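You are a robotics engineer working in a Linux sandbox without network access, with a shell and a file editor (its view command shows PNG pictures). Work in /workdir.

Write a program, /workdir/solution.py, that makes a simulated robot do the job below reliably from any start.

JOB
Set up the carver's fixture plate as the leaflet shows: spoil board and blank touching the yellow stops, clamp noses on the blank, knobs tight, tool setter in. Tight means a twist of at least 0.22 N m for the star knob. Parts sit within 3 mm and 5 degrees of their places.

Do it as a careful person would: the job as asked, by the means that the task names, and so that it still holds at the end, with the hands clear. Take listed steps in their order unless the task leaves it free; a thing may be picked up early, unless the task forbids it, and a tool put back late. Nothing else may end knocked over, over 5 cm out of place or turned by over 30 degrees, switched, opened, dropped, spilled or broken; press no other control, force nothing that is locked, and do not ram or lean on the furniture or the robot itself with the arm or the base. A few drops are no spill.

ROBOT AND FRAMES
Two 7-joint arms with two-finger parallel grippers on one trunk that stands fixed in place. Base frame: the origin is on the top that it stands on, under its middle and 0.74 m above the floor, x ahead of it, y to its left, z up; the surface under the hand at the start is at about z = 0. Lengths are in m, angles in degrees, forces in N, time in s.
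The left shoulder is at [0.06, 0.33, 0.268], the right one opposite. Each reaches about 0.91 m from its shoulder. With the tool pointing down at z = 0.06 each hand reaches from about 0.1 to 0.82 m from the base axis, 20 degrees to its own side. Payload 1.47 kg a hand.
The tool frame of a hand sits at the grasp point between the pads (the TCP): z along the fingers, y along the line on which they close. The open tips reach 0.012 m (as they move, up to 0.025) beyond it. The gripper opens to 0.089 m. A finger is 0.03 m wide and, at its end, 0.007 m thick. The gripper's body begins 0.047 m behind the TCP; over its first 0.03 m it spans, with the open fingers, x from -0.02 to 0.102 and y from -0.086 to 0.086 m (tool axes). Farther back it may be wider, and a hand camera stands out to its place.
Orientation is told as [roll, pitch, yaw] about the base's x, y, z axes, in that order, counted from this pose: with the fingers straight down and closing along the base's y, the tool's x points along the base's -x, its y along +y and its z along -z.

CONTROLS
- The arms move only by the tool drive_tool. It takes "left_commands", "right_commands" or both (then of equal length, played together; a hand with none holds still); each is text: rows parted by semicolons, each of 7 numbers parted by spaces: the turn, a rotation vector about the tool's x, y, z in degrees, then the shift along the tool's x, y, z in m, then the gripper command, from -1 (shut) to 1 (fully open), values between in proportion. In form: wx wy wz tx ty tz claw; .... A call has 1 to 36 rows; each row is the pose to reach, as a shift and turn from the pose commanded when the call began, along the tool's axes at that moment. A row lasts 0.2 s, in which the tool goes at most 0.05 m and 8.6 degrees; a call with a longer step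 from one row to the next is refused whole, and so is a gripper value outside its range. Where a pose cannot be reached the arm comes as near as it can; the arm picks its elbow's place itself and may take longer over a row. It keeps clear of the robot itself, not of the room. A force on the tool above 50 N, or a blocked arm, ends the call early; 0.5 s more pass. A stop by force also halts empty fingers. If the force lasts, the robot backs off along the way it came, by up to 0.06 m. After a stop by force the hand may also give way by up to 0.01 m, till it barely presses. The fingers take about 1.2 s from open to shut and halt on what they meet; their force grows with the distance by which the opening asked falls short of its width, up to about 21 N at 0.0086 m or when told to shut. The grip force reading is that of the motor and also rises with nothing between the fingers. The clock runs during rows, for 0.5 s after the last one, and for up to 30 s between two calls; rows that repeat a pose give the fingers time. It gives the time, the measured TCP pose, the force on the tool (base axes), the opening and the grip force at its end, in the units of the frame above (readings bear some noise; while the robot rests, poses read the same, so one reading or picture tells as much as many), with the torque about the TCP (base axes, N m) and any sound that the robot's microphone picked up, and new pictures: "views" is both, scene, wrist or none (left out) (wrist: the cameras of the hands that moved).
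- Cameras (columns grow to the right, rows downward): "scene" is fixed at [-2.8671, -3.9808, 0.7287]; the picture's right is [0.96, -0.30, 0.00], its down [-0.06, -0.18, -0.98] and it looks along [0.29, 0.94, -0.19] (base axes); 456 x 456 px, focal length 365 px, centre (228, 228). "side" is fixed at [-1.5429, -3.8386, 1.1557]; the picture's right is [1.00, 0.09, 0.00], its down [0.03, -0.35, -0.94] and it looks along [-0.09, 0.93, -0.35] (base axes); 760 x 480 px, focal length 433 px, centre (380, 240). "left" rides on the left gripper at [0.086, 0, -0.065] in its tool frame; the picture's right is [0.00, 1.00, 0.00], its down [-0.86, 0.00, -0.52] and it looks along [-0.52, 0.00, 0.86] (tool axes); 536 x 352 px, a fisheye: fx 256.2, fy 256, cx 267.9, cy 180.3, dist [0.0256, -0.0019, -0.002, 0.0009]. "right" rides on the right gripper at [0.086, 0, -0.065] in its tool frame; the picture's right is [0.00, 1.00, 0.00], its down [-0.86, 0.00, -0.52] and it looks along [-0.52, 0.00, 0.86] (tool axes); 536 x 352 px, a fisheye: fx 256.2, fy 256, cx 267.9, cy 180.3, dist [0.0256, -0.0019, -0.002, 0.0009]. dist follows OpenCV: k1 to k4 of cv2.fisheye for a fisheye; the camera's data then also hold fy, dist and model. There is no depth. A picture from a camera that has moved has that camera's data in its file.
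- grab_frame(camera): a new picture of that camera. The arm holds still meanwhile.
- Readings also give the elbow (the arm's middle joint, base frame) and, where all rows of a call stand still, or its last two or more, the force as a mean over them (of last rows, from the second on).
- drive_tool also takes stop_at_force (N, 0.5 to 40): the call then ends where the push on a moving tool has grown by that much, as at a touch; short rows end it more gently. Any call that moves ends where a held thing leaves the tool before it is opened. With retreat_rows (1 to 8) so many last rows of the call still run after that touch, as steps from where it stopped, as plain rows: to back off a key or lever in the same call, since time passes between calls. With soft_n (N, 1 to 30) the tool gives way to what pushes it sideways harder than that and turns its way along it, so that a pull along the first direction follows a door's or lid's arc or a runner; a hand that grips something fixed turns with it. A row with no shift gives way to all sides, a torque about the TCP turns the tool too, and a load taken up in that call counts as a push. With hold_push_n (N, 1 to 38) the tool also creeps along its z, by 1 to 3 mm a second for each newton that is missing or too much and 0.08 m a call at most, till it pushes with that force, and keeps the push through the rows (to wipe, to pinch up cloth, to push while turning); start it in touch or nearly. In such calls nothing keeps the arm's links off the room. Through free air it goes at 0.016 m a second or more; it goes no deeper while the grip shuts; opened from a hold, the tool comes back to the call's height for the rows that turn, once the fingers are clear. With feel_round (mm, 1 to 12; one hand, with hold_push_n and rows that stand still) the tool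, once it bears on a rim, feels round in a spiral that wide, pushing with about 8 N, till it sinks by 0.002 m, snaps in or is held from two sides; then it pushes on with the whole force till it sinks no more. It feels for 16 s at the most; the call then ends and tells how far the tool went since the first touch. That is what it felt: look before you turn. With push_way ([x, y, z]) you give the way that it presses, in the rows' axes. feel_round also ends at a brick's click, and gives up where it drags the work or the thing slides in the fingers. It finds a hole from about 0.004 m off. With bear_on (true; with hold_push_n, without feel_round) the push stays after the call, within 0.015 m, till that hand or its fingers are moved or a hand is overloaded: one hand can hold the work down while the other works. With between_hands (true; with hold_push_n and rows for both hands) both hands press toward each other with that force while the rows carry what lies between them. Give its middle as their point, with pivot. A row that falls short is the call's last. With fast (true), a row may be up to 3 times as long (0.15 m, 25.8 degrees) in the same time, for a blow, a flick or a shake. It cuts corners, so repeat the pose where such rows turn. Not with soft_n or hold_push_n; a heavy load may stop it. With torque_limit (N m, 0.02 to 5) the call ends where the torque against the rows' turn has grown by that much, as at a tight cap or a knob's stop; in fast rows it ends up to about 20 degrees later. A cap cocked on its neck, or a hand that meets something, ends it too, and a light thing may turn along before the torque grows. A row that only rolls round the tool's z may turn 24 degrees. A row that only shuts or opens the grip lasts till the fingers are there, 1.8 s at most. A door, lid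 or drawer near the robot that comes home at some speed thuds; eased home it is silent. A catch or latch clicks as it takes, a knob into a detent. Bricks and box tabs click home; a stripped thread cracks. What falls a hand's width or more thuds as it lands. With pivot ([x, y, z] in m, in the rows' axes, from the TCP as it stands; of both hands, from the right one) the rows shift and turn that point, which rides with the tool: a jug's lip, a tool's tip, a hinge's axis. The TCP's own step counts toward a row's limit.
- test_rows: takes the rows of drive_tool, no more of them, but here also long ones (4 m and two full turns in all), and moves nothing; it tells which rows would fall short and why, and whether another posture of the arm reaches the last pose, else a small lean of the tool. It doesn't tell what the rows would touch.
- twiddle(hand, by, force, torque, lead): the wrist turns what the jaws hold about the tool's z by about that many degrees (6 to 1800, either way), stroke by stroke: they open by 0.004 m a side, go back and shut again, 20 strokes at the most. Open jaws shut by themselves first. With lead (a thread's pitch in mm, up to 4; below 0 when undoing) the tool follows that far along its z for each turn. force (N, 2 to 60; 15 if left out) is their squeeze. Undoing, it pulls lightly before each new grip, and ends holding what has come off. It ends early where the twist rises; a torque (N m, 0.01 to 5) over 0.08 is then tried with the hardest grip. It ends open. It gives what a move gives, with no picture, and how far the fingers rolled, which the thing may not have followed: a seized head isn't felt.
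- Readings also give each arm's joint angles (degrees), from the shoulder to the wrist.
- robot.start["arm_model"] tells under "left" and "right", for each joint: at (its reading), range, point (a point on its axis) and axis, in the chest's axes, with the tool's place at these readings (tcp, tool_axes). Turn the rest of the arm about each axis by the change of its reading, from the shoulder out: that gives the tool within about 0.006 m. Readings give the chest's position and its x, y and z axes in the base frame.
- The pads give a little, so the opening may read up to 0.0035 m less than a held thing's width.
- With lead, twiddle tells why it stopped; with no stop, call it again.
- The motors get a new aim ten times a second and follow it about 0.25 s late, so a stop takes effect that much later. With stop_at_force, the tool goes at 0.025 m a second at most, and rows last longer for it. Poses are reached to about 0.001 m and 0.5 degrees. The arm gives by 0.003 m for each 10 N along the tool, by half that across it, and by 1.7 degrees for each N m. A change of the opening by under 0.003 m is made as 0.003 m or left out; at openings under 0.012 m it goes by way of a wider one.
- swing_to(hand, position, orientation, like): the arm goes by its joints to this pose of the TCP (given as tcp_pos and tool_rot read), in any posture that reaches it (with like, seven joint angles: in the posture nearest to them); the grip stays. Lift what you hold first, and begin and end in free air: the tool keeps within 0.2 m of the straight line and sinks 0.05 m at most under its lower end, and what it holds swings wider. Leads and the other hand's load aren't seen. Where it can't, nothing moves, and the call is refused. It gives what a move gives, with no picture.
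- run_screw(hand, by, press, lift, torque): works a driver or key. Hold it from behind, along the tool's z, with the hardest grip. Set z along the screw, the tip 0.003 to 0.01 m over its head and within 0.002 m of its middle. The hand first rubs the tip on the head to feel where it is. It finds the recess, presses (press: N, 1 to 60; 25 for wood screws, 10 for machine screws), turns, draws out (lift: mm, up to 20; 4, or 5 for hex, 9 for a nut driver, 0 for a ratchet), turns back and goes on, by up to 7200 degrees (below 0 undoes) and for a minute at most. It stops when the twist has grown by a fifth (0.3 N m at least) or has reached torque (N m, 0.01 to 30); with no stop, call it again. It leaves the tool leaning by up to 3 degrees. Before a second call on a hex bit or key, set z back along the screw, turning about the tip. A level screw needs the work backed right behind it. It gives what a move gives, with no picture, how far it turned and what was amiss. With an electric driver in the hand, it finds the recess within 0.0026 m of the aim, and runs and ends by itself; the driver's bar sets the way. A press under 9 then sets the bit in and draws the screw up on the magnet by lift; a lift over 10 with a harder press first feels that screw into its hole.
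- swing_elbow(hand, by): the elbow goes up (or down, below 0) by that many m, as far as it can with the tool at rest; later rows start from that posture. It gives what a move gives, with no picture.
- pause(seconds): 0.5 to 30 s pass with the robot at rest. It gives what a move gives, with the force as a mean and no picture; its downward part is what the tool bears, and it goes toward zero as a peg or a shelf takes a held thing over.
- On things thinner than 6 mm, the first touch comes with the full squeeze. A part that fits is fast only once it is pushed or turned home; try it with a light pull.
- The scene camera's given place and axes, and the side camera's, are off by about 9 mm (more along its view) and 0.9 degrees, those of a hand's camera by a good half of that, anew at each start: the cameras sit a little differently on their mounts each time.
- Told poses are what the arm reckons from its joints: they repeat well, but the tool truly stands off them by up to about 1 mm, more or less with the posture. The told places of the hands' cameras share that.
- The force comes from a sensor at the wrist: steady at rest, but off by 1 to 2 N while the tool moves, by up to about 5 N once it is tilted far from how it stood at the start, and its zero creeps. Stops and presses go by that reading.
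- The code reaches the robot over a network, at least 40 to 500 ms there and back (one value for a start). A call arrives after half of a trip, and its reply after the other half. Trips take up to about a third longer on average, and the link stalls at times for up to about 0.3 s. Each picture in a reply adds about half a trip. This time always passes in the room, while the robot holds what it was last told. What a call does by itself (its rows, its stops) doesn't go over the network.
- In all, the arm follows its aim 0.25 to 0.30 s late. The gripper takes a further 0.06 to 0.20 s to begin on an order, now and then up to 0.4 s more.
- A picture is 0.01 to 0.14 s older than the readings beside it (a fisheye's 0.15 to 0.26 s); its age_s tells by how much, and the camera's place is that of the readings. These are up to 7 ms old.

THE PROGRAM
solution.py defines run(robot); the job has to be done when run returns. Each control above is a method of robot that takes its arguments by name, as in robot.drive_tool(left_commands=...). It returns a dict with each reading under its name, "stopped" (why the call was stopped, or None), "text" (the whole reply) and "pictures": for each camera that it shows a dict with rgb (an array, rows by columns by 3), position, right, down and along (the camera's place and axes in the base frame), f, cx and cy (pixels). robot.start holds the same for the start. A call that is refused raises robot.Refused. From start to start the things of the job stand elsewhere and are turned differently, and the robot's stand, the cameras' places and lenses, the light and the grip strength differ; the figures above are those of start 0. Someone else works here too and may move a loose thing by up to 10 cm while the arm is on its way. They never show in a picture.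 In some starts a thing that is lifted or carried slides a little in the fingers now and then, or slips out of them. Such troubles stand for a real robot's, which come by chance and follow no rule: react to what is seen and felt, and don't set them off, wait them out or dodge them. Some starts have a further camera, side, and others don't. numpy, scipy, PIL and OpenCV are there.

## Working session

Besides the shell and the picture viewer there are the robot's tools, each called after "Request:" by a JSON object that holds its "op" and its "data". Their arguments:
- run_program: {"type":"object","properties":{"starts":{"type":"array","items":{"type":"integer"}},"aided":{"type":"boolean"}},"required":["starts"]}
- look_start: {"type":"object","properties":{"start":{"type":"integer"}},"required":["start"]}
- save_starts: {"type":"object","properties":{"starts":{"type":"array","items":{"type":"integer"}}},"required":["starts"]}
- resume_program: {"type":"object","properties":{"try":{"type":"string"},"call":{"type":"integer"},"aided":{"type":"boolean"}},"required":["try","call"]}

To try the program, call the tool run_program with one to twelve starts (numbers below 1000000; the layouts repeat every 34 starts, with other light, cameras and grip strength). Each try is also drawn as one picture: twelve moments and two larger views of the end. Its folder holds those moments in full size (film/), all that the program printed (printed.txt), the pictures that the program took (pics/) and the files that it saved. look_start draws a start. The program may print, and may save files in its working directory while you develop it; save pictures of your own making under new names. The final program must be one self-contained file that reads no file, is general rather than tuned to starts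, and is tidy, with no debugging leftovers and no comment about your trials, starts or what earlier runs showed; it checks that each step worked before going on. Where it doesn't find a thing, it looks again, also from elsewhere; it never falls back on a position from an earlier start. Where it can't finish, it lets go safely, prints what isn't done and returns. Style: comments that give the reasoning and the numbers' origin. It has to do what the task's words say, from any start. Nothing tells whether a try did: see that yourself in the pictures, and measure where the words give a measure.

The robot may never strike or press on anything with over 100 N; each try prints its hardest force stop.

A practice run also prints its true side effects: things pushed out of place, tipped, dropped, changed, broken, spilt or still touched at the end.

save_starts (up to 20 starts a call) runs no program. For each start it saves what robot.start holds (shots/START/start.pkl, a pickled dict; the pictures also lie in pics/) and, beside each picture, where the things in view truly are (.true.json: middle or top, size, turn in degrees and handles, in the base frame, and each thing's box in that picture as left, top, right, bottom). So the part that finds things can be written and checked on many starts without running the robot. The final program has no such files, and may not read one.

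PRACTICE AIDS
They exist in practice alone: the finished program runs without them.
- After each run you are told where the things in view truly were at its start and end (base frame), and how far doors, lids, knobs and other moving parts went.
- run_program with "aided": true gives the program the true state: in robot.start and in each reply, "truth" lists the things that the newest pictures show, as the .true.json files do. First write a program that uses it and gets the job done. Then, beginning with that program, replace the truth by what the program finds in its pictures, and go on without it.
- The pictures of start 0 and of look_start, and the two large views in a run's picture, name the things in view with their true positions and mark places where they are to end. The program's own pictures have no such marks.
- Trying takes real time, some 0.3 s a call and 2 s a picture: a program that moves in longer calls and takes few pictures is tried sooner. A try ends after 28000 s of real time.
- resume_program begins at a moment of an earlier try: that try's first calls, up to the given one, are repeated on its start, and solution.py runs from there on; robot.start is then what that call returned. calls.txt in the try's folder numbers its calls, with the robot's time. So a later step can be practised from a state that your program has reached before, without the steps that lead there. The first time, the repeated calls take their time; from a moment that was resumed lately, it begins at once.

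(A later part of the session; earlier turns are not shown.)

```bash
cd /workdir; cat src/c_motion.py
```

```text
# --------------------------------------------------------------------------------------- moving

# Apart from the leaflet, the highest thing is a knob set on its stud's tip, at 0.086 m.
CLUTTER = 0.09
HOVER = CLUTTER + 0.015
# Air to leave round the arm's links, which settle up to 0.01 m off the planned posture, and round
# the hand and the robot's own parts, whose places are known better. On its way it takes more.
AIR, CLOSE_AIR, WAY_AIR = 0.016, 0.006, 0.028
# Joint travel left unused: near the last joint's limit drive_tool swings the elbow out instead.
JOINT_RESERVE = np.radians([(8, 8), (8, 8), (8, 8), (35, 6), (6, 6), (8, 35), (22, 22)])
# An idle arm waits folded high over its own shoulder, where the other can pass under it.
REST = np.radians([0, -30, 0, 70, 0, 125, 0])
# A joint's weight in the length of a way: the first ones move the most.
JOINT_WEIGHTS = np.array([1, 1, 0.8, 0.8, 0.5, 0.5, 0.3])
# The right arm's links as balls, sized from the other hand's pictures; the left is its mirror image.
# Each is (joint that carries it, x, y, z from the shoulder with all joints at zero, radius).
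LINK_BALLS = np.array([
    (0, 0, 0, 0, 0.066), (1, 0, 0.073, 0, 0.062), (1, 0, 0.073, 0.06, 0.06), (1, 0, 0.071, 0.113, 0.06),
    (1, 0, 0, 0.13, 0.057), (2, 0, 0, 0.19, 0.056), (2, 0.005, 0.012, 0.255, 0.057), (2, 0.052, 0.035, 0.293, 0.057),
    (3, 0.052, -0.02, 0.293, 0.056), (3, 0.052, -0.075, 0.293, 0.059), (3, 0.014, -0.075, 0.335, 0.058),
    (3, -0.025, -0.063, 0.375, 0.058), (3, -0.025, 0, 0.385, 0.056), (3, -0.025, 0, 0.44, 0.056),
    (4, -0.025, 0, 0.49, 0.055), (4, -0.025, -0.035, 0.54, 0.048), (4, -0.025, -0.054, 0.59, 0.047),
    (4, -0.025, -0.048, 0.637, 0.052), (5, -0.025, 0.016, 0.636, 0.054), (5, -0.065, 0, 0.636, 0.052),
    (6, -0.101, 0, 0.64, 0.056), (6, -0.101, 0, 0.707, 0.052)])


def hand_balls(opening):
    """The gripper and its camera as (x, y, z, radius) in the tool frame."""
    w, tip = opening / 2, tip_reach(opening)
    pairs = [(0, w + 0.005, tip - 0.014, 0.019), (0, w + 0.012, tip - 0.046, 0.022),
             (0, min(w + 0.022, 0.06), tip - 0.08, 0.03), (0.003, 0.028, -0.075, 0.037), (0, 0.022, -0.122, 0.045)]
    single = [(-0.04, 0, -0.1, 0.03), (0.058, 0, -0.107, 0.026), (0.092, 0, -0.081, 0.029)]
    return np.array(pairs + [(x, -y, z, r) for x, y, z, r in pairs] + single)


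def ball_gap(points, balls):
    """How far each point lies outside the nearest of some balls."""
    return (cdist(points.reshape(-1, 3), balls[:, :3]) - balls[:, 3]).min(1).reshape(points.shape[:-1])


def apply_each(poses, points):
    return (poses[..., :3, :3] @ points[..., None])[..., 0] + poses[..., :3, 3]


def carry(tools, points):
    """Points of the tool frame in the base frame, for each of many tool poses."""
    return points @ tools[:, :3, :3].transpose(0, 2, 1) + tools[:, None, :3, 3]


class Room:
    """What the arms keep clear of. The bench stands in a corner, with walls left and ahead.

    Until they are seen, the walls count as close and the leaflet as standing anywhere.
    """

    def __init__(self):
        self.left, self.front = 0.48, 0.66
        self.leaflet = None

    @property
    def floor(self):
        return LEAFLET_BODY[:, 2].max() + 0.01 if self.leaflet is None else CLUTTER

    def gap(self, points):
        gaps = [self.left - points[..., 1], self.front - points[..., 0]]
        if self.leaflet is not None:
            local = apply(inv(self.leaflet), points)
            gaps.append((local @ LEAFLET_FACES[:, :3].T + LEAFLET_FACES[:, 3]).max(-1))
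        return np.min(gaps, 0)


class Chain:
    """An arm's kinematics, for many postures (radians) at once."""

    def __init__(self, start, side):
        model = start["arm_model"][side]
        chest = pose(Rotation.from_matrix(np.transpose(start["chest axes"])).as_matrix(), start["chest position"])
        self.told = np.radians(model["at"])
        self.limits = np.radians(model["range"]) + JOINT_RESERVE * (1, -1)
        self.points = apply(chest, model["point"])
        self.axes = unit(np.array(model["axis"]) @ chest[:3, :3].T)
        self.tool = chest @ pose(Rotation.from_matrix(np.transpose(model["tool_axes"])).as_matrix(), model["tcp"])
        self.shoulder = self.points[0]
        self.column = COLUMN + (*self.shoulder[:2], 0, 0)
        self.handed = np.sign(self.axes[0, 2])
        self.carriers = LINK_BALLS[:, 0].astype(int)
        upright = self.shoulder + LINK_BALLS[:, 1:4] * (1, self.handed, 1)
        self.middles = apply_each(inv(self.moves(np.zeros((1, 7)))[0, self.carriers]), upright)

    def moves(self, q):
        """How each link has moved from the posture for which the model was told."""
        K = np.cross(np.eye(3), self.axes[:, None])
        change = (q - self.told)[..., None, None]
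        moves = np.tile(np.eye(4), (len(q), 7, 1, 1))
        moves[..., :3, :3] += np.sin(change) * K + (1 - np.cos(change)) * (K @ K)
        moves[..., :3, 3] = self.points - apply_each(moves, self.points)
        for joint in range(1, 7):
            moves[:, joint] = moves[:, joint - 1] @ moves[:, joint]
        return moves

    def forward(self, q):
        """The tool poses, and a point on and the direction of each joint's axis."""
        moves = self.moves(q)
        points = apply_each(moves, self.points)
        return moves[:, 6] @ self.tool, points, apply_each(moves, self.points + self.axes) - points

    def solve(self, targets, q):
        """The postures nearest to q that reach the targets, as drive_tool picks them, and which do."""
        q, todo = q.copy(), np.arange(len(q))
        for _ in range(25):
            tools, points, axes = self.forward(q[todo])
            turns = Rotation.from_matrix(targets[todo, :3, :3] @ tools[:, :3, :3].transpose(0, 2, 1)).as_rotvec()
            error = np.hstack([targets[todo, :3, 3] - tools[:, :3, 3], 0.3 * turns])
            J = np.concatenate([np.cross(axes, tools[:, None, :3, 3] - points), 0.3 * axes], 2)
            step = (J @ np.linalg.solve(J.transpose(0, 2, 1) @ J + 2e-4 * np.eye(6), error[..., None]))[..., 0]
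            q[todo] += step / np.maximum(1, abs(step).max(1, keepdims=True) / 0.35)
            todo = todo[abs(error).max(1) > 2e-4]
            if not len(todo):
                break
        return q, ~np.isin(np.arange(len(q)), todo)

    def postures(self, targets):
        """All postures for each target, with the number of the target that each one reaches.

        With the last joint given, the wrist's place is known; that fixes the elbow's bend, and the
        rest follows in closed form, twice for the wrist and twice again for the shoulder.
        """
        def about(axis, angles):
            return Rotation.from_rotvec(np.outer(angles, axis)).as_matrix()

        def seen_from(R, v):
            return (v[..., None, :] @ R)[:, 0]

        (tool,), (points,), _ = self.forward(np.zeros((1, 7)))
        upper, fore, hand = np.diff([points[1], points[3], points[5], tool[:3, 3]], axis=0)
        choices = itertools.product(range(len(targets)), np.linspace(*self.limits[6], 42)[1:-1], (1, -1))
        which, q7, branch = np.array(list(choices)).T
        which, twist = which.astype(int), self.handed * Z
        R6 = targets[which, :3, :3] @ tool[:3, :3].T @ about(twist, -q7)
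        wrist = targets[which, :3, 3] - R6 @ hand - self.shoulder
        bend = ((wrist ** 2).sum(1) - upper @ upper - fore @ fore) / (2 * norm(upper) * norm(fore))
        q4 = np.radians(angle(upper, fore)) + np.arccos(np.clip(bend, -1, 1))
        in4, in6 = seen_from(about(Y, q4), upper) + fore, seen_from(R6, wrist)
        lean = in4[:, 2] / np.hypot(in6[:, 0], in6[:, 2])
        q6 = np.arctan2(-in6[:, 0], in6[:, 2]) + branch * np.arccos(np.clip(lean, -1, 1))
        R5 = R6 @ about(Y, -q6)
        in5 = seen_from(R5, wrist) * np.sign(in4[:, :1])
        q5 = self.handed * np.arctan2(-in5[:, 1], in5[:, 0])
        R3 = R5 @ about(twist, -q5) @ about(Y, -q4)
        q1, q3 = self.handed * np.arctan2([R3[:, 1, 2], R3[:, 2, 1]], [R3[:, 0, 2], -R3[:, 2, 0]])
        q = np.c_[q1, np.arccos(np.clip(R3[:, 2, 2], -1, 1)), q3, q4, q5, q6, q7]
        q = np.vstack([q, q * (1, -1, 1, 1, 1, 1, 1) + (np.pi, 0, np.pi, 0, 0, 0, 0)])
        q = (q + np.pi) % (2 * np.pi) - np.pi
        keep = np.tile((abs(bend) < 1) & (abs(lean) < 1), 2) & self.allows(q)
        return q[keep], np.tile(which, 2)[keep]

    def allows(self, q):
        return ((q > self.limits[:, 0]) & (q < self.limits[:, 1])).all(1)

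    def balls(self, q, hand):
        """The tool poses, and the middles and radii of the links' balls followed by the hand's."""
        moves = self.moves(q)
        tools = moves[:, 6] @ self.tool
        middles = np.concatenate([apply_each(moves[:, self.carriers], self.middles), carry(tools, hand[:, :3])], 1)
        return tools, middles, np.r_[LINK_BALLS[:, 4], hand[:, 3]]


class Arm:
    """One arm with its hand and camera. load: the held part's corners in the tool frame."""

    def __init__(self, robot, side, room):
        self.robot, self.side, self.room = robot, side, room
        self.chain = Chain(robot.start, side)
        self.other = None
        self.mount, self.plate = CAMERA_MOUNT, None
        self.tint = bench_tint(np.asarray(robot.start["pictures"][side]["rgb"]))
        self.aim, self.load = FULL_OPENING, NO_LOAD
        self.dice = np.random.default_rng(0)
        self.read(robot.start)

    def read(self, reply):
        rotation = Rotation.from_euler("xyz", reply[self.side + "_tool_rot"], degrees=True).as_matrix()
        self.T = pose(rotation, reply[self.side + "_tcp_pos"]) @ TOOL_DOWN
        self.q = np.radians(reply[self.side + "_joint angles"])
        self.opening = reply[self.side + "_opening"]
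        self.force = np.array(reply[self.side + "_force"])
        self.reply = reply

    def call(self, control, **arguments):
        """Use one of the robot's controls; tells why it was stopped, if it was."""
        try:
            self.read(getattr(self.robot, control)(**arguments))
        except self.robot.Refused as refusal:
            raise Trouble(f"{control} was refused: {refusal}") from None
        return self.reply["stopped"]

    def drive(self, poses, views="none", **options):
        """Go through poses, one a row.

        Rows count from the measured pose, so the servo's steady error cancels out.
        """
        for first in range(0, len(poses), 36):
            rows = []
            for T in poses[first:first + 36]:
                step = inv(self.T) @ T
                rows.append([*Rotation.from_matrix(step[:3, :3]).as_rotvec(degrees=True), *step[:3, 3],
                             2 * self.aim / FULL_OPENING - 1])
            text = "; ".join(" ".join(f"{value:.5f}" for value in row) for row in rows)
            stopped = self.call("drive_tool", **{self.side + "_commands": text}, views=views, **options)
            if stopped:
                return stopped
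        return None

    def move(self, target, step=0.04, start=None, **options):
        """Go straight to a pose; start: where the line begins, if the tool stands a little off it."""
        return self.drive(line(self.T if start is None else start, target, step), **options)

    def set_opening(self, opening):
        self.aim = float(np.clip(opening, 0, FULL_OPENING))
        self.drive([self.T] * 2)

    def picture(self):
        """Two still rows first, because a picture is up to 0.26 s older than the readings."""
        self.drive([self.T] * 2, views="wrist")
        if self.side not in self.reply["pictures"]:
            self.call("grab_frame", camera=self.side)
        return self.view()

    def view(self):
        view = View(self.reply["pictures"][self.side], self.side, self.T, self.mount, self.tint)
        view.clear &= ~view.cover([apply(self.T, box(*size)) for size in hand_boxes(self.opening)[:9]], 2)
        return view

    def clearance(self, q, opening, load, other_q, aloft=True):
        """The least air round the arm in each posture; aloft: also under the hand and its load."""
        hand = hand_balls(opening)
        if len(load):
            # Five balls along the load's longest extent.
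            middle = load.mean(0)
            along = np.linalg.svd(load - middle, full_matrices=False)[2][0]
            reach = (load - middle) @ along
            girth = norm(load - middle - np.outer(reach, along), axis=1).max()
            spots = middle + np.outer(np.linspace(-1, 1, 5) * max(abs(reach).max() - girth / 2, 0), along)
            hand = np.vstack([hand, np.c_[spots, np.full(5, girth)]])
        tools, middles, radii = self.chain.balls(q, hand)
        _, theirs, their_radii = self.other.chain.balls(other_q[None], hand_balls(FULL_OPENING))
        robot = np.vstack([MAST, self.other.chain.column, np.c_[theirs[0], their_radii]])
        # Links can meet only if three or more joints lie between them.
        carriers = np.r_[self.chain.carriers, np.full(len(hand), 7)]
        near, far = np.nonzero(carriers[:, None] + 3 <= carriers)
        apart = [ball_gap(middles, robot) - radii,
                 (ball_gap(middles, self.chain.column) - radii)[:, carriers > 2],
                 norm(middles[:, near] - middles[:, far], axis=2) - radii[near] - radii[far]]
        shell = carry(tools, np.vstack([hand_shell(round(opening, 2)), load]))
        gaps = [gap + AIR - CLOSE_AIR for gap in (*apart, self.room.gap(shell))]
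        gaps += [(self.room.gap(middles) - radii)[:, (carriers > 0) & (carriers < 7)],
                 (middles[..., 2] - radii - self.room.floor + WAY_AIR)[:, (carriers > 1) & (carriers < 6)]]
        if aloft:
            gaps.append(shell[..., 2] - self.room.floor + WAY_AIR)
        return np.min([gap.reshape(len(q), -1).min(1) for gap in gaps], 0)

    def reach(self, tools, opening, load=NO_LOAD):
        """For each tool pose, the best posture to come straight down on it from, and its cost.

        The cost is infinite where there is none. The other arm is taken to be at rest.
        """
        tools = np.array(tools)
        best, costs = np.zeros((len(tools), 7)), np.full(len(tools), np.inf)
        lifts = np.maximum(HOVER - carry(tools, np.vstack([hand_corners(opening), load]))[..., 2].min(1), 0)
        q, which = self.chain.postures(tools)
        # Prefer a plain posture near the present one, not stretched, with the last joint well in range.
        cost = (0.12 * norm((q - self.q) * JOINT_WEIGHTS, axis=1) + 0.25 * abs(q[:, 2]) + 0.25 * abs(q[:, 4])
                + 0.4 * ramp(abs(q[:, 6]), 2.0, 2.7) + 0.5 * ramp(q[:, 3], 0.9, 0.5))
        # Each target's postures are tried from the cheapest on, four at a time.
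        order = np.lexsort((cost, which))
        rank = np.arange(len(q)) - np.searchsorted(which[order], which[order])
        for batch in range(12):
            trying = order[(rank // 4 == batch) & (cost[order] < costs[which[order]])]
            posture, air = q[trying], np.full(len(trying), np.inf)
            for share in (0, 0.5, 1):
                if len(trying):
                    raised = tools[which[trying]]
                    raised[:, 2, 3] += share * lifts[which[trying]]
                    posture, reached = self.chain.solve(raised, posture)
                    air = np.minimum(air, self.clearance(posture, opening, load, REST, aloft=share == 1))
                    keep = reached & self.chain.allows(posture) & (air > AIR)
                    trying, posture, air = trying[keep], posture[keep], air[keep]
            for n, above, total in zip(which[trying], posture, cost[trying] + 0.6 * ramp(air, WAY_AIR, AIR)):
                if total < costs[n]:
                    best[n], costs[n] = above, total
        return best, costs

    def route(self, goal):
        """Postures that lead to the goal by straight joint moves, from a lazily checked road map."""
        def air(q):
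            return self.clearance(q, self.opening, self.load, self.other.q)

        def free(q):
            """Near the ends, which may be tight, less air has to do."""
            needed = (at_ends - 0.003 + 0.025 * cdist(q * JOINT_WEIGHTS, nodes[:2] * JOINT_WEIGHTS)).min(1)
            return air(q) > np.minimum(needed, WAY_AIR)

        nodes, verdicts = np.array([self.q, goal]), {}
        at_ends = air(nodes)
        for spread in (None, 0, 0.25, 0.5, 0.9):
            if spread is not None:
                q = np.linspace(self.q, goal, 7).repeat(8, 0) + self.dice.normal(0, spread, (56, 7))
                raised = self.chain.forward(q)[0]
                raised[:, 2, 3] += np.tile(np.linspace(0.02, 0.23, 8), 7)
                q = self.chain.solve(raised, q)[0]
                nodes = np.vstack([nodes, q[self.chain.allows(q) & free(q)]])
            # Every further leg costs a halt; a length of zero means that there is no leg.
            lengths = cdist(nodes * JOINT_WEIGHTS, nodes * JOINT_WEIGHTS) + 0.3
            for _ in range(120):
                for leg in [leg for leg, fine in verdicts.items() if not fine]:
                    lengths[leg] = 0
                before = dijkstra(lengths, indices=0, return_predecessors=True)[1]
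                way = [1]
                while way[0] > 0:
                    way.insert(0, before[way[0]])
                if way[0] < 0:
                    break
                for a, b in zip(way, way[1:]):
                    if (a, b) not in verdicts:
                        steps = 3 + int(norm((nodes[a] - nodes[b]) * JOINT_WEIGHTS) / 0.04)
                        verdicts[a, b] = free(np.linspace(nodes[a], nodes[b], steps)).all()
                if all(verdicts[leg] for leg in zip(way, way[1:])):
                    return nodes[way[1:]]
        raise Trouble(f"the {self.side} arm finds no free way")

    def rise(self):
        """Go straight up until the hand and its load are above everything on the bench."""
        short = HOVER - apply(self.T, np.vstack([hand_corners(self.opening), self.load]))[:, 2].min()
        return self.move(shift(short * Z) @ self.T, 0.025) if short > 0.005 else None

    def swing(self, q):
        """swing_to moves all joints evenly unless the tool strays 0.2 m or sinks 0.05 m; then halve."""
        tools = self.chain.forward(np.linspace(self.q, q, 15))[0]
        path = tools[:, :3, 3]
        if norm(path - np.linspace(path[0], path[-1], 15), axis=1).max() > 0.15 or path[:, 2].min() < path[[0, -1], 2].min() - 0.035:
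            return self.swing((self.q + q) / 2) or self.swing(q)
        angles = Rotation.from_matrix((tools[-1] @ TOOL_DOWN)[:3, :3]).as_euler("xyz", degrees=True)
        return self.call("swing_to", hand=self.side, position=path[-1].tolist(), orientation=angles.tolist(),
                         like=np.degrees(q).tolist())

    def travel(self, goal):
        """Go to a posture above the bench's clutter."""
        stopped = self.rise()
        if not stopped and abs(goal - self.q).max() > 0.01:
            for q in self.route(goal):
                stopped = stopped or self.swing(q)
        if stopped:
            raise Trouble(f"the {self.side} arm was stopped on its way: {stopped}")

    def retire(self):
        if abs(self.q - REST).max() > 0.15:
            self.travel(REST)


def line(start, end, step):
    """Poses from start to end, at most step and 7 degrees apart."""
    count = int(max(norm(end[:3, 3] - start[:3, 3]) / step, np.degrees(norm(rotation_between(start, end))) / 7)) + 1
    return [blend(start, end, (n + 1) / count) for n in range(count)]


class Relief:
    """The heights of things on the bench on a 1 mm grid, widened by each of several margins."""
    CORNER = np.array([-0.15, -0.85])
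    MARGINS = (1, 2, 3, 5, 8, 12)

    def __init__(self, bodies):
        # Heights are stored in half millimetres.
        self.height = np.zeros((1700, 1000), np.uint8)
        for corners in sorted(bodies, key=lambda corners: corners[:, 2].max()):
            rim = cv2.convexHull(np.round((corners[:, :2] - self.CORNER) * 8000).astype(np.int32))
            cv2.fillConvexPoly(self.height, rim, min(round(corners[:, 2].max() * 2000), 255), shift=3)
        self.widened = np.stack([cv2.dilate(self.height, disc(margin)) for margin in self.MARGINS], 2)

    def cells(self, points):
        cells = np.clip(np.round((points[..., :2] - self.CORNER) * 1000).astype(int), 0, (999, 1699))
        return cells[..., 1], cells[..., 0]

    def margin(self, points):
        """The widest margin (m) with which points can come straight down to where they are."""
        points = points[points[:, 2] < CLUTTER + 0.005]
        fits = (self.widened[self.cells(points)] / 2000 + 0.0008 < points[:, 2:]).all(0)
        return max(np.compress(fits, self.MARGINS), default=0) / 1000
```

```bash
cd /workdir; cat src/d_bench.py src/e_plans.py src/dev.py
```

```text
# ---------------------------------------------------------------------------- knowing the bench

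# Beyond this range a pixel is wider than 1.8 mm, too coarse for a stop's outline.
SIGHT = 0.46
BALL = lathe(*((np.cos(a), np.sin(a)) for a in np.radians([-75, -45, -15, 15, 45, 75]))) * 1.1


class Bench:
    """What is known of the things on the bench, and the looking that keeps it up to date."""

    def __init__(self, robot):
        self.room = Room()
        self.arms = left, right = [Arm(robot, side, self.room) for side in ("left", "right")]
        left.other, right.other = right, left
        self.uprights = np.vstack([MAST, left.chain.column, right.chain.column])
        self.arm = left
        self.plate = None
        self.parts = []
        self.overviews = []

    def loose(self, shape):
        return [part for part in self.parts if part.shape is shape and part.place is None and part.held is None]

    def movable(self):
        return [part for shape in SHAPES if shape is not BLOCK for part in self.loose(shape)]

    def lying_on(self, part):
        """The loose parts that rest on a part or hang over it."""
        outline = np.vstack(part.bodies)
        return [other for other in self.movable() if other.middle[2] > part.middle[2] + 0.002
                and beyond(outline, apply(other.T, other.shape.skin)).min() < 0.001]

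    def missing(self, shape):
        return shape.count - sum(part.shape is shape for part in self.parts)

    def set_plate(self, plate):
        self.plate = plate
        for part in self.parts:
            if part.place is not None:
                part.T = plate @ part.place

    def on_plate(self, point):
        return (abs(apply(inv(self.plate), point)[:2]) < PLATE_BODY[:, :2].max(0)).all()

    def relief(self, without=None):
        bodies = [apply(self.plate, body) for body in (PLATE_BODY, *STUD_BODIES)]
        return Relief(bodies + [body for part in self.parts if part is not without for body in part.bodies])

    def send(self, arm, q, opening=None):
        """Bring an arm to a posture; only one arm is ever out over the bench."""
        arm.other.retire()
        self.arm = arm
        if arm.plate is not None:
            self.set_plate(arm.plate)
        if opening is not None and opening < arm.aim:
            arm.set_opening(opening)
        arm.travel(q)
        if opening is not None and opening > arm.aim:
            arm.set_opening(opening)

    def look(self):
        """A picture from where the working hand is, with all that hides the bench marked."""
        view = self.arm.picture()
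        view.clear &= ~view.cover([BALL * ball[3] + ball[:3] for ball in self.uprights])
        if self.room.leaflet is not None and self.arm.plate is not None:
            self.paint(view)
        return view

    def look_at(self, point, distance, arms=None, unlike=()):
        """Aim a camera at a point, from another side than those of the views in unlike."""
        tools, costs = [], []
        for yaw, pitch, further in itertools.product(range(0, 360, 30), (0, 20), (0, 0.05)):
            tool = tool_pose((0, 0, 0), yaw, pitch)
            camera = tool @ CAMERA_MOUNT
            tool[:3, 3] = point - camera[:3, 3] - (distance + further) * camera[:3, 2]
            ray = point - np.outer(np.linspace(0.05, distance, 8), camera[:3, 2])
            tools.append(tool)
            costs.append(15 * further + 2 * (min(self.room.gap(ray).min(), ball_gap(ray, self.uprights).min()) < 0.02)
                         + sum(3 * ramp(angle(camera[:2, 2], view.T[:2, 2]), 100, 20) for view in unlike))
        options = []
        for arm in arms or self.arms:
            postures, reach = arm.reach(tools, arm.opening, arm.load)
            options += [(cost + 0.6 * (arm is not self.arm), arm, q) for cost, q in zip(reach + costs, postures)]
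        cost, arm, q = min(options, key=lambda option: option[0])
        if np.isinf(cost):
            raise Trouble("no camera can be aimed there")
        self.send(arm, q)
        return self.look()

    def measure_room(self):
        """Walls stand where the bench's colour ends; the leaflet stands behind the plate."""
        origin = np.array([0.3, 0, 0]) if self.plate is None else self.plate[:3, 3] * (1, 1, 0)
        left = bench_edge(self.overviews, origin, Y, np.linspace(-0.15, 0.3, 40))
        front = bench_edge(self.overviews, origin, X, np.r_[np.linspace(-0.5, -0.3, 20), np.linspace(0.3, 0.5, 20)])
        if left is not None:
            self.room.left = origin[1] + left - 0.005
        if front is not None:
            self.room.front = origin[0] + front - 0.005
        if self.plate is not None:
            self.room.leaflet = find_leaflet(self.overviews, self.plate)

    def get_bearings(self):
        """Find the walls, the plate and the leaflet, and calibrate both hand cameras on the plate."""
        self.overviews = [arm.view() for arm in self.arms]
        self.measure_room()
        self.plate = find_plate(self.overviews)
        for y in (0.1, -0.1, 0.3, -0.3, 0.0):
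            if self.plate is None:
                self.overviews.append(self.look_at(np.array([0.3, y, 0]), 0.45, unlike=self.overviews[-1:]))
                self.plate = find_plate(self.overviews[-1:])
        if self.plate is None:
            raise Trouble("the fixture plate is nowhere to be seen")
        self.measure_room()
        for arm in self.arms[::-1]:
            self.calibrate_camera(arm)
        self.measure_room()

    def calibrate_camera(self, arm):
        """Only the last joint turns between the views, so the arm's own error stays the same."""
        for height in (0.14, 0.17, 0.2):
            tools = [tool_pose(apply(self.plate, [-0.01, 0, height]), yaw) for yaw in range(0, 360, 45)]
            postures, costs = arm.reach(tools, FULL_OPENING)
            views = []
            for roll in np.radians([-135, -45, 45, 135]) if np.isfinite(costs.min()) else ():
                self.send(arm, np.r_[postures[costs.argmin(), :6], roll])
                views.append(self.look())
            mount, plate, error = calibrate(views, self.plate)
            if error < 0.6:
                for view in self.overviews + views:
                    if view.side == arm.side:
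                        view.set_mount(mount)
                arm.mount, arm.plate = mount, plate
                self.set_plate(plate)
                self.overviews += views
                return
        raise Trouble(f"the {arm.side} camera cannot make out the plate's rings")

    def annotate(self, view):
        """Mark the leaflet, what lies off the bench, and the plate with its painted rings."""
        view.clear &= ~view.cover([apply(self.room.leaflet, LEAFLET_BODY)], 2)
        x, y, _ = view.ground(np.dstack(np.indices(view.a.shape)[::-1]), 0).transpose(2, 0, 1)
        # The plate stands in the middle of the bench's width, and the robot at its near edge.
        view.clear &= (x > -0.07) & (x < self.room.front) & (abs(y - self.plate[1, 3]) < self.room.left - self.plate[1, 3])
        self.paint(view)

    def paint(self, view):
        view.on_bench &= ~view.cover([apply(self.plate, PLATE_BODY)], 3)
        for shape in (STOP, POST, SETTER):
            rings = [apply(self.plate, lathe((radius + 0.001, 0)) + (*xy, 0)) for xy, radius, colour in RINGS if colour is shape]
            view.painted[shape] = view.cover(rings, 2)

    def levels(self, view, uv, shape):
        """The heights of the flat tops on which a part seen at a pixel may rest."""
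        tops = [apply(self.plate, PLATE_BODY)]
        tops += [np.vstack(part.bodies) for part in self.parts if part.place is not None
                 or (part.shape in WOODS and shape not in WOODS and part.held is None)]
        levels = []
        for corners in sorted(tops, key=lambda corners: -corners[:, 2].max()):
            level = corners[:, 2].max()
            outside = beyond(corners, view.ground(uv, level + 0.01))
            if outside < min(shape.radius / 2, 0.02):
                levels.append(level)
            if outside < -0.008:
                return levels
        return levels + [0]

    def sightings(self, view, colour, settled):
        """The parts of one colour that a view shows, apart from the settled ones."""
        left_over = (view.mask(colour[0]) > 0.5) & view.usable(colour[0])
        left_over &= ~view.cover([body for part in settled for body in part.bodies], 4)
        left_over = cv2.morphologyEx(left_over.astype(np.uint8), cv2.MORPH_OPEN, disc(1)) > 0
        found, patches = [], blobs(left_over, 25)
        while patches and len(found) < 4:
            patch, middle = patches.pop(0)
            distance = norm(view.ground(middle, 0.015) - view.eye)
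            # Seen end on, the slimmest part still fills a sixth of its bounding circle.
            filled = patch.sum() / (np.pi * (view.focal[0] * colour[0].radius / distance) ** 2)
            if distance > SIGHT or not 0.07 < filled < 2.5:
                continue
            shape = view.wood_kind(patch) if colour is WOODS else colour[0]
            guesses = guess_poses(view, shape, patch, self.levels(view, middle, shape))
            if guesses and (part := Part(shape, guesses, [view])).shown_in(view) and part.misfit < 0.7:
                found.append(part)
                patches += blobs(patch & ~view.cover(part.bodies, 4), 25)
        return found

    def digest(self, view, focus=None):
        """Bring the list of parts up to date with a view; focus is measured afresh in any case."""
        self.annotate(view)
        for colour in COLOURS:
            settled, open_to_change, gone = [], [], []
            for part in (part for part in self.parts if part.shape in colour):
                seen, coloured = view.agreement(part.shape, part.T)
                distance = norm(part.middle - view.eye)
                better = distance < 0.85 * part.range or len(part.views) < 2 or coloured < 0.6
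                if part.place is not None or part.held is not None:
                    settled.append(part)
                elif seen > 0.6 and coloured < 0.25 and distance < SIGHT:
                    gone.append(part)
                else:
                    (open_to_change if part is focus or (seen > 0.7 and better) else settled).append(part)
            for new in self.sightings(view, colour, settled):
                # It is a known part if it lies where that one does, or else if that one has vanished.
                same = ([part for part in open_to_change if beyond(np.vstack(part.bodies), new.middle) < 0.012]
                        or [part for part in gone if part.shape is new.shape])
                if same:
                    old = min(same, key=lambda part: norm(part.middle - new.middle))
                    old.take_in(new)
                    (gone if old in gone else open_to_change).remove(old)
                else:
                    self.parts.append(new)
            self.parts = [part for part in self.parts if part not in gone]
            for shape in colour:
                while self.missing(shape) < 0:
                    self.parts.remove(max(self.loose(shape), key=lambda part: part.misfit + part.range))

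    def astray(self, part, view):
        """Whether a view shows a fitted part off its place; None if it shows too little of it.

        A body cannot hide the part if a plane has it on one side, and part and camera on the other.
        """
        clear, own = view.clear, np.vstack([*part.bodies, view.eye])
        others = [body for other in self.parts if other is not part for body in other.bodies]
        others += [apply(self.plate, stud) for stud in STUD_BODIES]
        own = own[own[:, 2] > self.plate[2, 3] - 0.001]
        hiding = [body for body in others if not ((body.min(0) > own.max(0) - 0.001) | (body.max(0) < own.min(0) + 0.001)).any()]
        view.clear = clear & ~view.cover(hiding, 2)
        seen, coloured = view.agreement(part.shape, part.T)
        verdict = None
        if seen > 0.25 and norm(part.middle - view.eye) < 0.3:
            T, misfit = fit(part.shape, part.T, [view], searches=(10, 6, 3, 3))
            off, turned = norm((T - part.T)[:2, 3]), np.degrees(norm(rotation_between(T, part.T)))
            dev("   check", part.shape.name, f"seen {seen:.2f} col {coloured:.2f} misfit {misfit:.2f} off {off * 1000:.1f} turned {turned:.1f}")
            verdict = coloured < 0.55 or off > 0.0022 or (part.shape.spin > 90 and turned > 3.5)
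        view.clear = clear
        return verdict

    def inspect(self, part):
        """Look at a part from close by and from other sides, until its pose is beyond doubt."""
        taken = part.views[-1:]
        for _ in range(3):
            taken.append(self.look_at(part.middle, 0.2, unlike=taken))
            self.digest(taken[-1], part)
            if part not in self.parts or part.certain:
                return

    def survey(self, wanted=SHAPES, first=()):
        """Look over the bench, first from afar and then closer from other sides, until all is found."""
        y = self.plate[1, 3]
        spots = [(0.5, y + 0.33), (0.17, y + 0.33), (0.12, y), (0.52, y), (0.5, y - 0.33), (0.17, y - 0.33)]
        if self.arm.side == "right":
            spots.reverse()
        spots = [*first, *spots]
        taken = [[] for _ in spots]
        for distance in (0.33, 0.26, 0.3):
            for spot, views in zip(spots, taken):
                if not any(self.missing(shape) for shape in wanted):
                    return
                try:
                    views.append(self.look_at(np.array([*spot[:2], 0]), distance, unlike=views))
                except Trouble as trouble:
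                    print(f"Looking elsewhere: {trouble}.")
                    continue
                self.digest(views[-1])
# -------------------------------------------------------------------------------- planning grasps

# The tool's tilt about its closing axis. Past these limits the camera (below zero) or the
# gripper's back comes within 15 mm of the bench; they differ by 90, enough to stand a pin up.
TILTS = (-60, -45, -30, -15, 15, 30, 45, 60)
LEAST_TILT, MOST_TILT = -33, 63
PAD = np.array(list(itertools.product(np.linspace(-PAD_HALF_WIDTH, PAD_HALF_WIDTH, 33), [0], np.linspace(-0.036, 0, 37))))

Grasp = collections.namedtuple("Grasp", "tool held width")
Way = collections.namedtuple("Way", "cost arm tool opening posture")


def workable(tool):
    """Whether the fingers close about level and the hand leans no more than it may."""
    tilt = np.degrees(np.arctan2(tool[2, 0], -tool[2, 2]))
    return abs(tool[2, 1]) < 0.43 and LEAST_TILT < tilt < MOST_TILT


def grasps(part, tilts):
    """The ways to pinch a part, tilted from whichever of its own axes points down the most."""
    shape, T = part.shape, part.T
    if shape.spin < 180 and 8 < part.lean < 172:
        T = T @ turn(Z, np.degrees(np.arctan2(T[2, 1], T[2, 0])))
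    floor = apply(T, shape.corners)[:, 2].min()
    spins = range(0, 180, shape.spin) if abs(T[2, 2]) > 0.85 else [0]
    for spin, (axis, width, point, depth), sign, tilt in itertools.product(spins, shape.pinches, (1, -1), tilts):
        frame = T @ turn(Z, spin)
        down = min((side * other for other in (X, Y, Z) if other @ axis == 0 for side in (1, -1)),
                   key=lambda direction: frame[2, :3] @ direction)
        hand = pose(np.c_[np.cross(sign * axis, down), sign * axis, down]) @ turn(Y, tilt)
        # The pads' lowest corner stays 1.5 mm above the floor; the point to hold lies midway across them.
        pad = apply(hand, PAD + tip_reach(width) * Z)
        level = (pad @ down).max() - min(depth, apply(frame, point)[2] - floor - 0.0015)
        spot = pad[abs(pad @ down - level) < 0.001].mean(0) if level < (pad @ down).max() else pad.mean(0)
        hand[:3, 3] = point - spot - (level - spot @ down) * down
        inside = apply(inv(hand), shape.skin)[:, None]
        body = hand_boxes(width)[8:]
        if workable(frame @ hand) and not ((inside > body[:, 0] - 0.005) & (inside < body[:, 1] + 0.005)).all(2).any():
            yield Grasp(frame @ hand, inv(hand), width)


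def ways(arms, tools, widths, relief, slacks, load=NO_LOAD):
    """For each tool pose, the ways in which arms can come down on it with the fingers apart.

    The cost rises as the room beside the fingers, or the slack between them and the part, shrinks.
    """
    roomy = {}
    for n, (tool, width) in enumerate(zip(tools, widths)):
        options = []
        for slack in slacks if workable(tool) else ():
            opening = round(width + 2 * slack, 4)
            margin = relief.margin(apply(tool, hand_skin(width, opening)))
            if margin:
                options.append((0.0015 / margin + 0.002 / slack + 0.012 * angle(tool[:3, 2], -Z), opening))
        if options:
            roomy[n] = min(options)
    found = [[] for _ in tools]
    for arm in arms if roomy else ():
        postures, costs = arm.reach([tools[n] for n in roomy], max(widths) + 0.012, load)
        for (n, (cost, opening)), posture, more in zip(roomy.items(), postures, costs):
            if np.isfinite(more):
                found[n].append(Way(cost + more, arm, tools[n], opening, posture))
    return found


def plan_delivery(arm, shape, grasp, goals, relief, square=False):
    """The best way to set a grasped part down in one of the goal poses, or None.

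    square: the tool's axis has to be the part's, as for turning a knob.
    """
    if square and angle(grasp.held[:3, 2], -Z) > 4:
        return None
    tools = [goal @ inv(grasp.held) for goal in goals]
    # A board is nudged home with one finger, which takes the other one further out.
    slack = 0.007 if shape in BOARDS else 0.004
    found = ways([arm], tools, [grasp.width] * len(tools), relief, [slack], apply(grasp.held, shape.corners))
    return min(itertools.chain(*found), key=lambda way: way.cost, default=None)


def plan_move(bench, part, goals, square=False):
    """The cheapest (way to pick, grasp) from which the part can go to one of the goals, or None."""
    relief = bench.relief(without=part)
    deliveries = {}
    for tilts in ((0,), TILTS):
        options = list(grasps(part, tilts))
        found = ways(bench.arms, [grasp.tool for grasp in options], [grasp.width for grasp in options],
                     relief, (0.008, 0.005, 0.003))
        picks = [(way.cost + 0.25 * (way.arm is not bench.arm), way, grasp) for grasp, some in zip(options, found) for way in some]
        best = (np.inf, None)
        for cost, way, grasp in sorted(picks, key=lambda pick: pick[0]):
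            if cost + 0.8 > best[0]:
                break
            # Grasps that differ only by the part's symmetry are delivered alike.
            key = (way.arm, *grasp.held[:3, 2 * (part.shape.spin < 180):].round(4).flat)
            if key not in deliveries:
                deliveries[key] = plan_delivery(way.arm, part.shape, grasp, goals, relief, square)
            if deliveries[key] is not None and cost + deliveries[key].cost < best[0]:
                best = (cost + deliveries[key].cost, (way, grasp))
        if best[1]:
            return best[1]
    return None


def lay_bys(bench, part, upright):
    """Poses for a part on bare spots of the bench, where a hand can come straight down again."""
    y = bench.plate[1, 3]
    spots = np.array(list(itertools.product(np.arange(0.14, 0.62, 0.02), y + np.arange(-0.44, 0.45, 0.02), [0.03])))
    relief = bench.relief(without=part)
    room = cv2.distanceTransform((relief.height == 0).astype(np.uint8), cv2.DIST_L2, 5)[relief.cells(spots)] / 1000
    room = np.min([room, bench.room.gap(spots) - 0.03, ball_gap(spots, bench.uprights) - 0.03], 0) - part.shape.radius
    handy = np.max([ramp(abs(norm(spots[:, :2] - arm.chain.shoulder[:2], axis=1) - 0.42), 0.2, 0.1) for arm in bench.arms], 0)
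    # Not where it lies now, since something made that place awkward.
    away = norm(spots[:, :2] - part.middle[:2], axis=1)
    scores = np.where((room > 0.015) & (handy > 0) & (away > 0.05), np.minimum(room, 0.07) + 0.05 * handy - 0.04 * away, 0)
    turns = [UPRIGHT] if upright else [ON_END] if part.shape is CLAMP else [ON_END, inv(ON_END)]
    poses = []
    for _ in range(5):
        if scores.max() > 0:
            spot = spots[scores.argmax()]
            scores[norm(spots - spot, axis=1) < 0.12] = 0
            poses += [part.shape.resting(turn(Z, yaw) @ turned, spot, 0) for turned in turns for yaw in range(0, 360, 30)]
    return poses


# ======================================================================= DEV ONLY
import pickle, time, traceback, zlib
_real_run = run
LOG = []
OUT = []
import builtins
_print = builtins.print
def print(*a): OUT.append(' '.join(map(str, a)) + '\n')
def _slim(r):
    r = dict(r)
    r['pictures'] = {k: {**v, 'rgb': cv2.imencode('.png', np.asarray(v['rgb']))[1].tobytes()} for k, v in (r.get('pictures') or {}).items() if k in ('left', 'right')}
    return r
class Spy:
    def __init__(s, robot):
        s.r = robot; s.start = robot.start; s.Refused = robot.Refused
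        LOG.append(('start', {}, _slim(robot.start)))
    def __getattr__(s, name):
        def f(**kw):
            try: r = getattr(s.r, name)(**kw)
            except s.Refused as e:
                LOG.append((name, kw, str(e))); print(f'[{len(LOG)-1}] REFUSED', name, e); raise
            LOG.append((name, kw, _slim(r)))
            for k in r:
                if 'leant' in k or 'sound' in k or 'heard' in k: print(f'[{len(LOG)-1}] !!!', k, r[k] if 'leant' not in k else '')
            if name == 'swing_to':
                d = np.abs(np.array(r[kw['hand'] + '_joint angles']) - kw['like']).max()
                if d > 25: print(f'[{len(LOG)-1}] swing off by {d:.1f} deg')
            return r
        return f
def run(robot):
    t0 = time.process_time()
    try: _real_run(Spy(robot))
    except Exception: print(traceback.format_exc()[-1500:])
    pickle.dump(LOG, open('log.pkl', 'wb'))
    print(f'calls {len(LOG)} cpu {time.process_time()-t0:.0f}')
    open('dev.txt', 'w').write(''.join(OUT))
    _print(''.join(l for l in OUT if not l.startswith('[') or '!!!' in l or 'REFUSED' in l)[-1500:])
def dev(*a):
    print(f'[{len(LOG)-1}]', *[np.round(x, 4 if np.abs(x).max() < 0.7 and np.ndim(x) == 0 else 2 if np.abs(x).max() > 0.7 else 3) if isinstance(x, (float, np.ndarray)) else x for x in a])
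```

Request:
{"op": "run_program", "data": {"starts": [4,13], "aided": true}}

```text
start 4: the program ran to its end; ended at 776 s after 325 calls; force stops 0; side effects: fix knob2 is still touched; picture: runs/010_start4/film.png
truly, at the start (base frame, m): yellow stop middle [0.548, 0.063, 0.018], turned -154.0 degrees; red heel post middle [0.655, 0.131, 0.021], turned 87.0 degrees; blue strap clamp middle [0.437, -0.309, 0.005], turned 57.0 degrees; yellow stop middle [0.478, -0.004, 0.018], turned -26.0 degrees; red heel post middle [0.472, -0.059, 0.021], turned -170.0 degrees; blue strap clamp middle [0.374, -0.427, 0.005], turned -168.0 degrees; yellow stop middle [0.587, 0.095, 0.018], turned -123.0 degrees; red heel post middle [0.248, 0.139, 0.021], turned -121.0 degrees; blue strap clamp middle [0.31, -0.301, 0.005], turned 118.0 degrees; spoil board middle [0.116, 0.136, 0.005], turned -128.0 degrees; thick carving blank middle [0.347, 0.173, 0.009], turned -85.0 degrees; green tool setter middle [0.21, -0.448, 0.016], turned 65.0 degrees; star knob middle [0.171, -0.033, 0.012], turned 109.0 degrees; star knob middle [0.422, -0.522, 0.012], turned 63.0 degrees; star knob middle [0.188, -0.247, 0.012], turned -52.0 degrees; drilled post block middle [0.453, 0.173, 0.01], turned -90.0 degrees
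truly, at the end (base frame, m): yellow stop middle [0.37, -0.152, 0.023], turned -146.0 degrees; red heel post middle [0.245, -0.15, 0.026], turned 34.0 degrees; blue strap clamp middle [0.274, -0.053, 0.051], turned -90.0 degrees; red heel post middle [0.421, -0.102, 0.026], turned 177.0 degrees; blue strap clamp middle [0.273, -0.15, 0.051], turned -90.0 degrees; yellow stop middle [0.37, -0.052, 0.023], turned -71.0 degrees; red heel post middle [0.245, -0.054, 0.026], turned 175.0 degrees; blue strap clamp middle [0.392, -0.102, 0.051], turned 90.0 degrees; spoil board middle [0.334, -0.101, 0.023], turned 90.0 degrees; thick carving blank middle [0.334, -0.101, 0.037], turned -90.0 degrees; star knob middle [0.171, -0.033, 0.012], turned 109.0 degrees; star knob middle [0.474, -0.092, 0.395], turned -53.0 degrees; leaflet middle [0.624, -0.185, 0.133], turned -91.0 degrees
d no way there; nothing moved.
[315] REFUSED swing_to it found no way there; nothing moved
star knob: swing_to was refused: it found no way there; nothing moved.
[316] REFUSED swing_to it found no way there; nothing moved
star knob: swing_to was refused: it found no way there; nothing moved.
[317] REFUSED swing_to it found no way there; nothing moved
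star knob: swing_to was refused: it found no way there; nothing moved.
[318] REFUSED swing_to it found no way there; nothing moved
star knob: swing_to was refused: it found no way there; nothing moved.
[319] REFUSED swing_to it found no way there; nothing moved
star knob: swing_to was refused: it found no way there; nothing moved.
[320] REFUSED swing_to it found no way there; nothing moved
star knob: swing_to was refused: it found no way there; nothing moved.
[321] REFUSED swing_to it found no way there; nothing moved
star knob: swing_to was refused: it found no way there; nothing moved.
Giving up: the star knob could not be put in its place.
[322] REFUSED swing_to it found no way there; nothing moved
While standing down: swing_to was refused: it found no way there; nothing moved.
[323] REFUSED swing_to it found no way there; nothing moved
While standing down: swing_to was refused: it found no way there; nothing moved.
[325] REFUSED swing_to it found no way there; nothing moved
While standing down: swing_to was refused: it found no way there; nothing moved.
Not done: star knob, star knob, star knob, tool setter.
calls 326 cpu 32

start 13: the program ran to its end; ended at 380 s after 192 calls; force stops 2, the hardest at 54 N; side effects: fix block was pushed out of place; picture: runs/010_start13/film.png
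truly, at the start (base frame, m): yellow stop middle [0.479, -0.017, 0.018], turned -153.0 degrees; red heel post middle [0.518, 0.209, 0.021], turned 13.0 degrees; blue strap clamp middle [0.166, -0.091, 0.005], turned 157.0 degrees; yellow stop middle [0.154, 0.096, 0.018], turned -10.0 degrees; red heel post middle [0.272, 0.214, 0.021], turned -159.0 degrees; blue strap clamp middle [0.162, -0.248, 0.005], turned -144.0 degrees; yellow stop middle [0.224, 0.082, 0.018], turned 43.0 degrees; red heel post middle [0.501, 0.311, 0.021], turned -29.0 degrees; blue strap clamp middle [0.32, -0.386, 0.005], turned -36.0 degrees; spoil board middle [0.115, 0.179, 0.005], turned 0.0 degrees; thick carving blank middle [0.349, 0.219, 0.009], turned -91.0 degrees; green tool setter middle [0.312, -0.472, 0.016], turned -73.0 degrees; star knob middle [0.415, -0.58, 0.012], turned 175.0 degrees; star knob middle [0.233, -0.514, 0.012], turned 151.0 degrees; star knob middle [0.509, -0.46, 0.012], turned -130.0 degrees; leaflet middle [0.609, -0.157, 0.133], turned -91.0 degrees
truly, at the end (base frame, m): yellow stop middle [0.369, -0.152, 0.023], turned 25.0 degrees; red heel post middle [0.488, 0.33, 0.011], turned -109.0 degrees; blue strap clamp middle [0.166, -0.091, 0.005], turned 157.0 degrees; yellow stop middle [0.37, -0.052, 0.023], turned -30.0 degrees; red heel post middle [0.146, 0.22, 0.011], turned 69.0 degrees; blue strap clamp middle [0.162, -0.248, 0.005], turned -144.0 degrees; yellow stop middle [0.333, -0.004, 0.023], turned 27.0 degrees; red heel post middle [0.53, 0.349, 0.011], turned -1.0 degrees; blue strap clamp middle [0.32, -0.386, 0.005], turned -36.0 degrees; spoil board middle [0.115, 0.179, 0.005], turned 0.0 degrees; thick carving blank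 middle [0.243, 0.21, 0.009], turned -68.0 degrees; green tool setter middle [0.312, -0.472, 0.016], turned -73.0 degrees; star knob middle [0.415, -0.58, 0.012], turned 175.0 degrees; star knob middle [0.233, -0.514, 0.012], turned 151.0 degrees; star knob middle [0.509, -0.46, 0.012], turned -130.0 degrees
 board: swing_to was refused: it found no way there; nothing moved.
[163] REFUSED swing_to it found no way there; nothing moved
spoil board: swing_to was refused: it found no way there; nothing moved.
[166] REFUSED swing_to it found no way there; nothing moved
spoil board: swing_to was refused: it found no way there; nothing moved.
[169] REFUSED swing_to it found no way there; nothing moved
spoil board: swing_to was refused: it found no way there; nothing moved.
[172] REFUSED swing_to it found no way there; nothing moved
spoil board: swing_to was refused: it found no way there; nothing moved.
[175] REFUSED swing_to it found no way there; nothing moved
spoil board: swing_to was refused: it found no way there; nothing moved.
[178] REFUSED swing_to it found no way there; nothing moved
spoil board: swing_to was refused: it found no way there; nothing moved.
[181] REFUSED swing_to it found no way there; nothing moved
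spoil board: swing_to was refused: it found no way there; nothing moved.
[184] REFUSED swing_to it found no way there; nothing moved
spoil board: swing_to was refused: it found no way there; nothing moved.
[187] REFUSED swing_to it found no way there; nothing moved
spoil board: swing_to was refused: it found no way there; nothing moved.
Giving up: the spoil board could not be put in its place.
Not done: spoil board, blank, red heel post, red heel post, red heel post, strap clamp, strap clamp, strap clamp, star knob, star knob, star knob, tool setter.
calls 193 cpu 31
```

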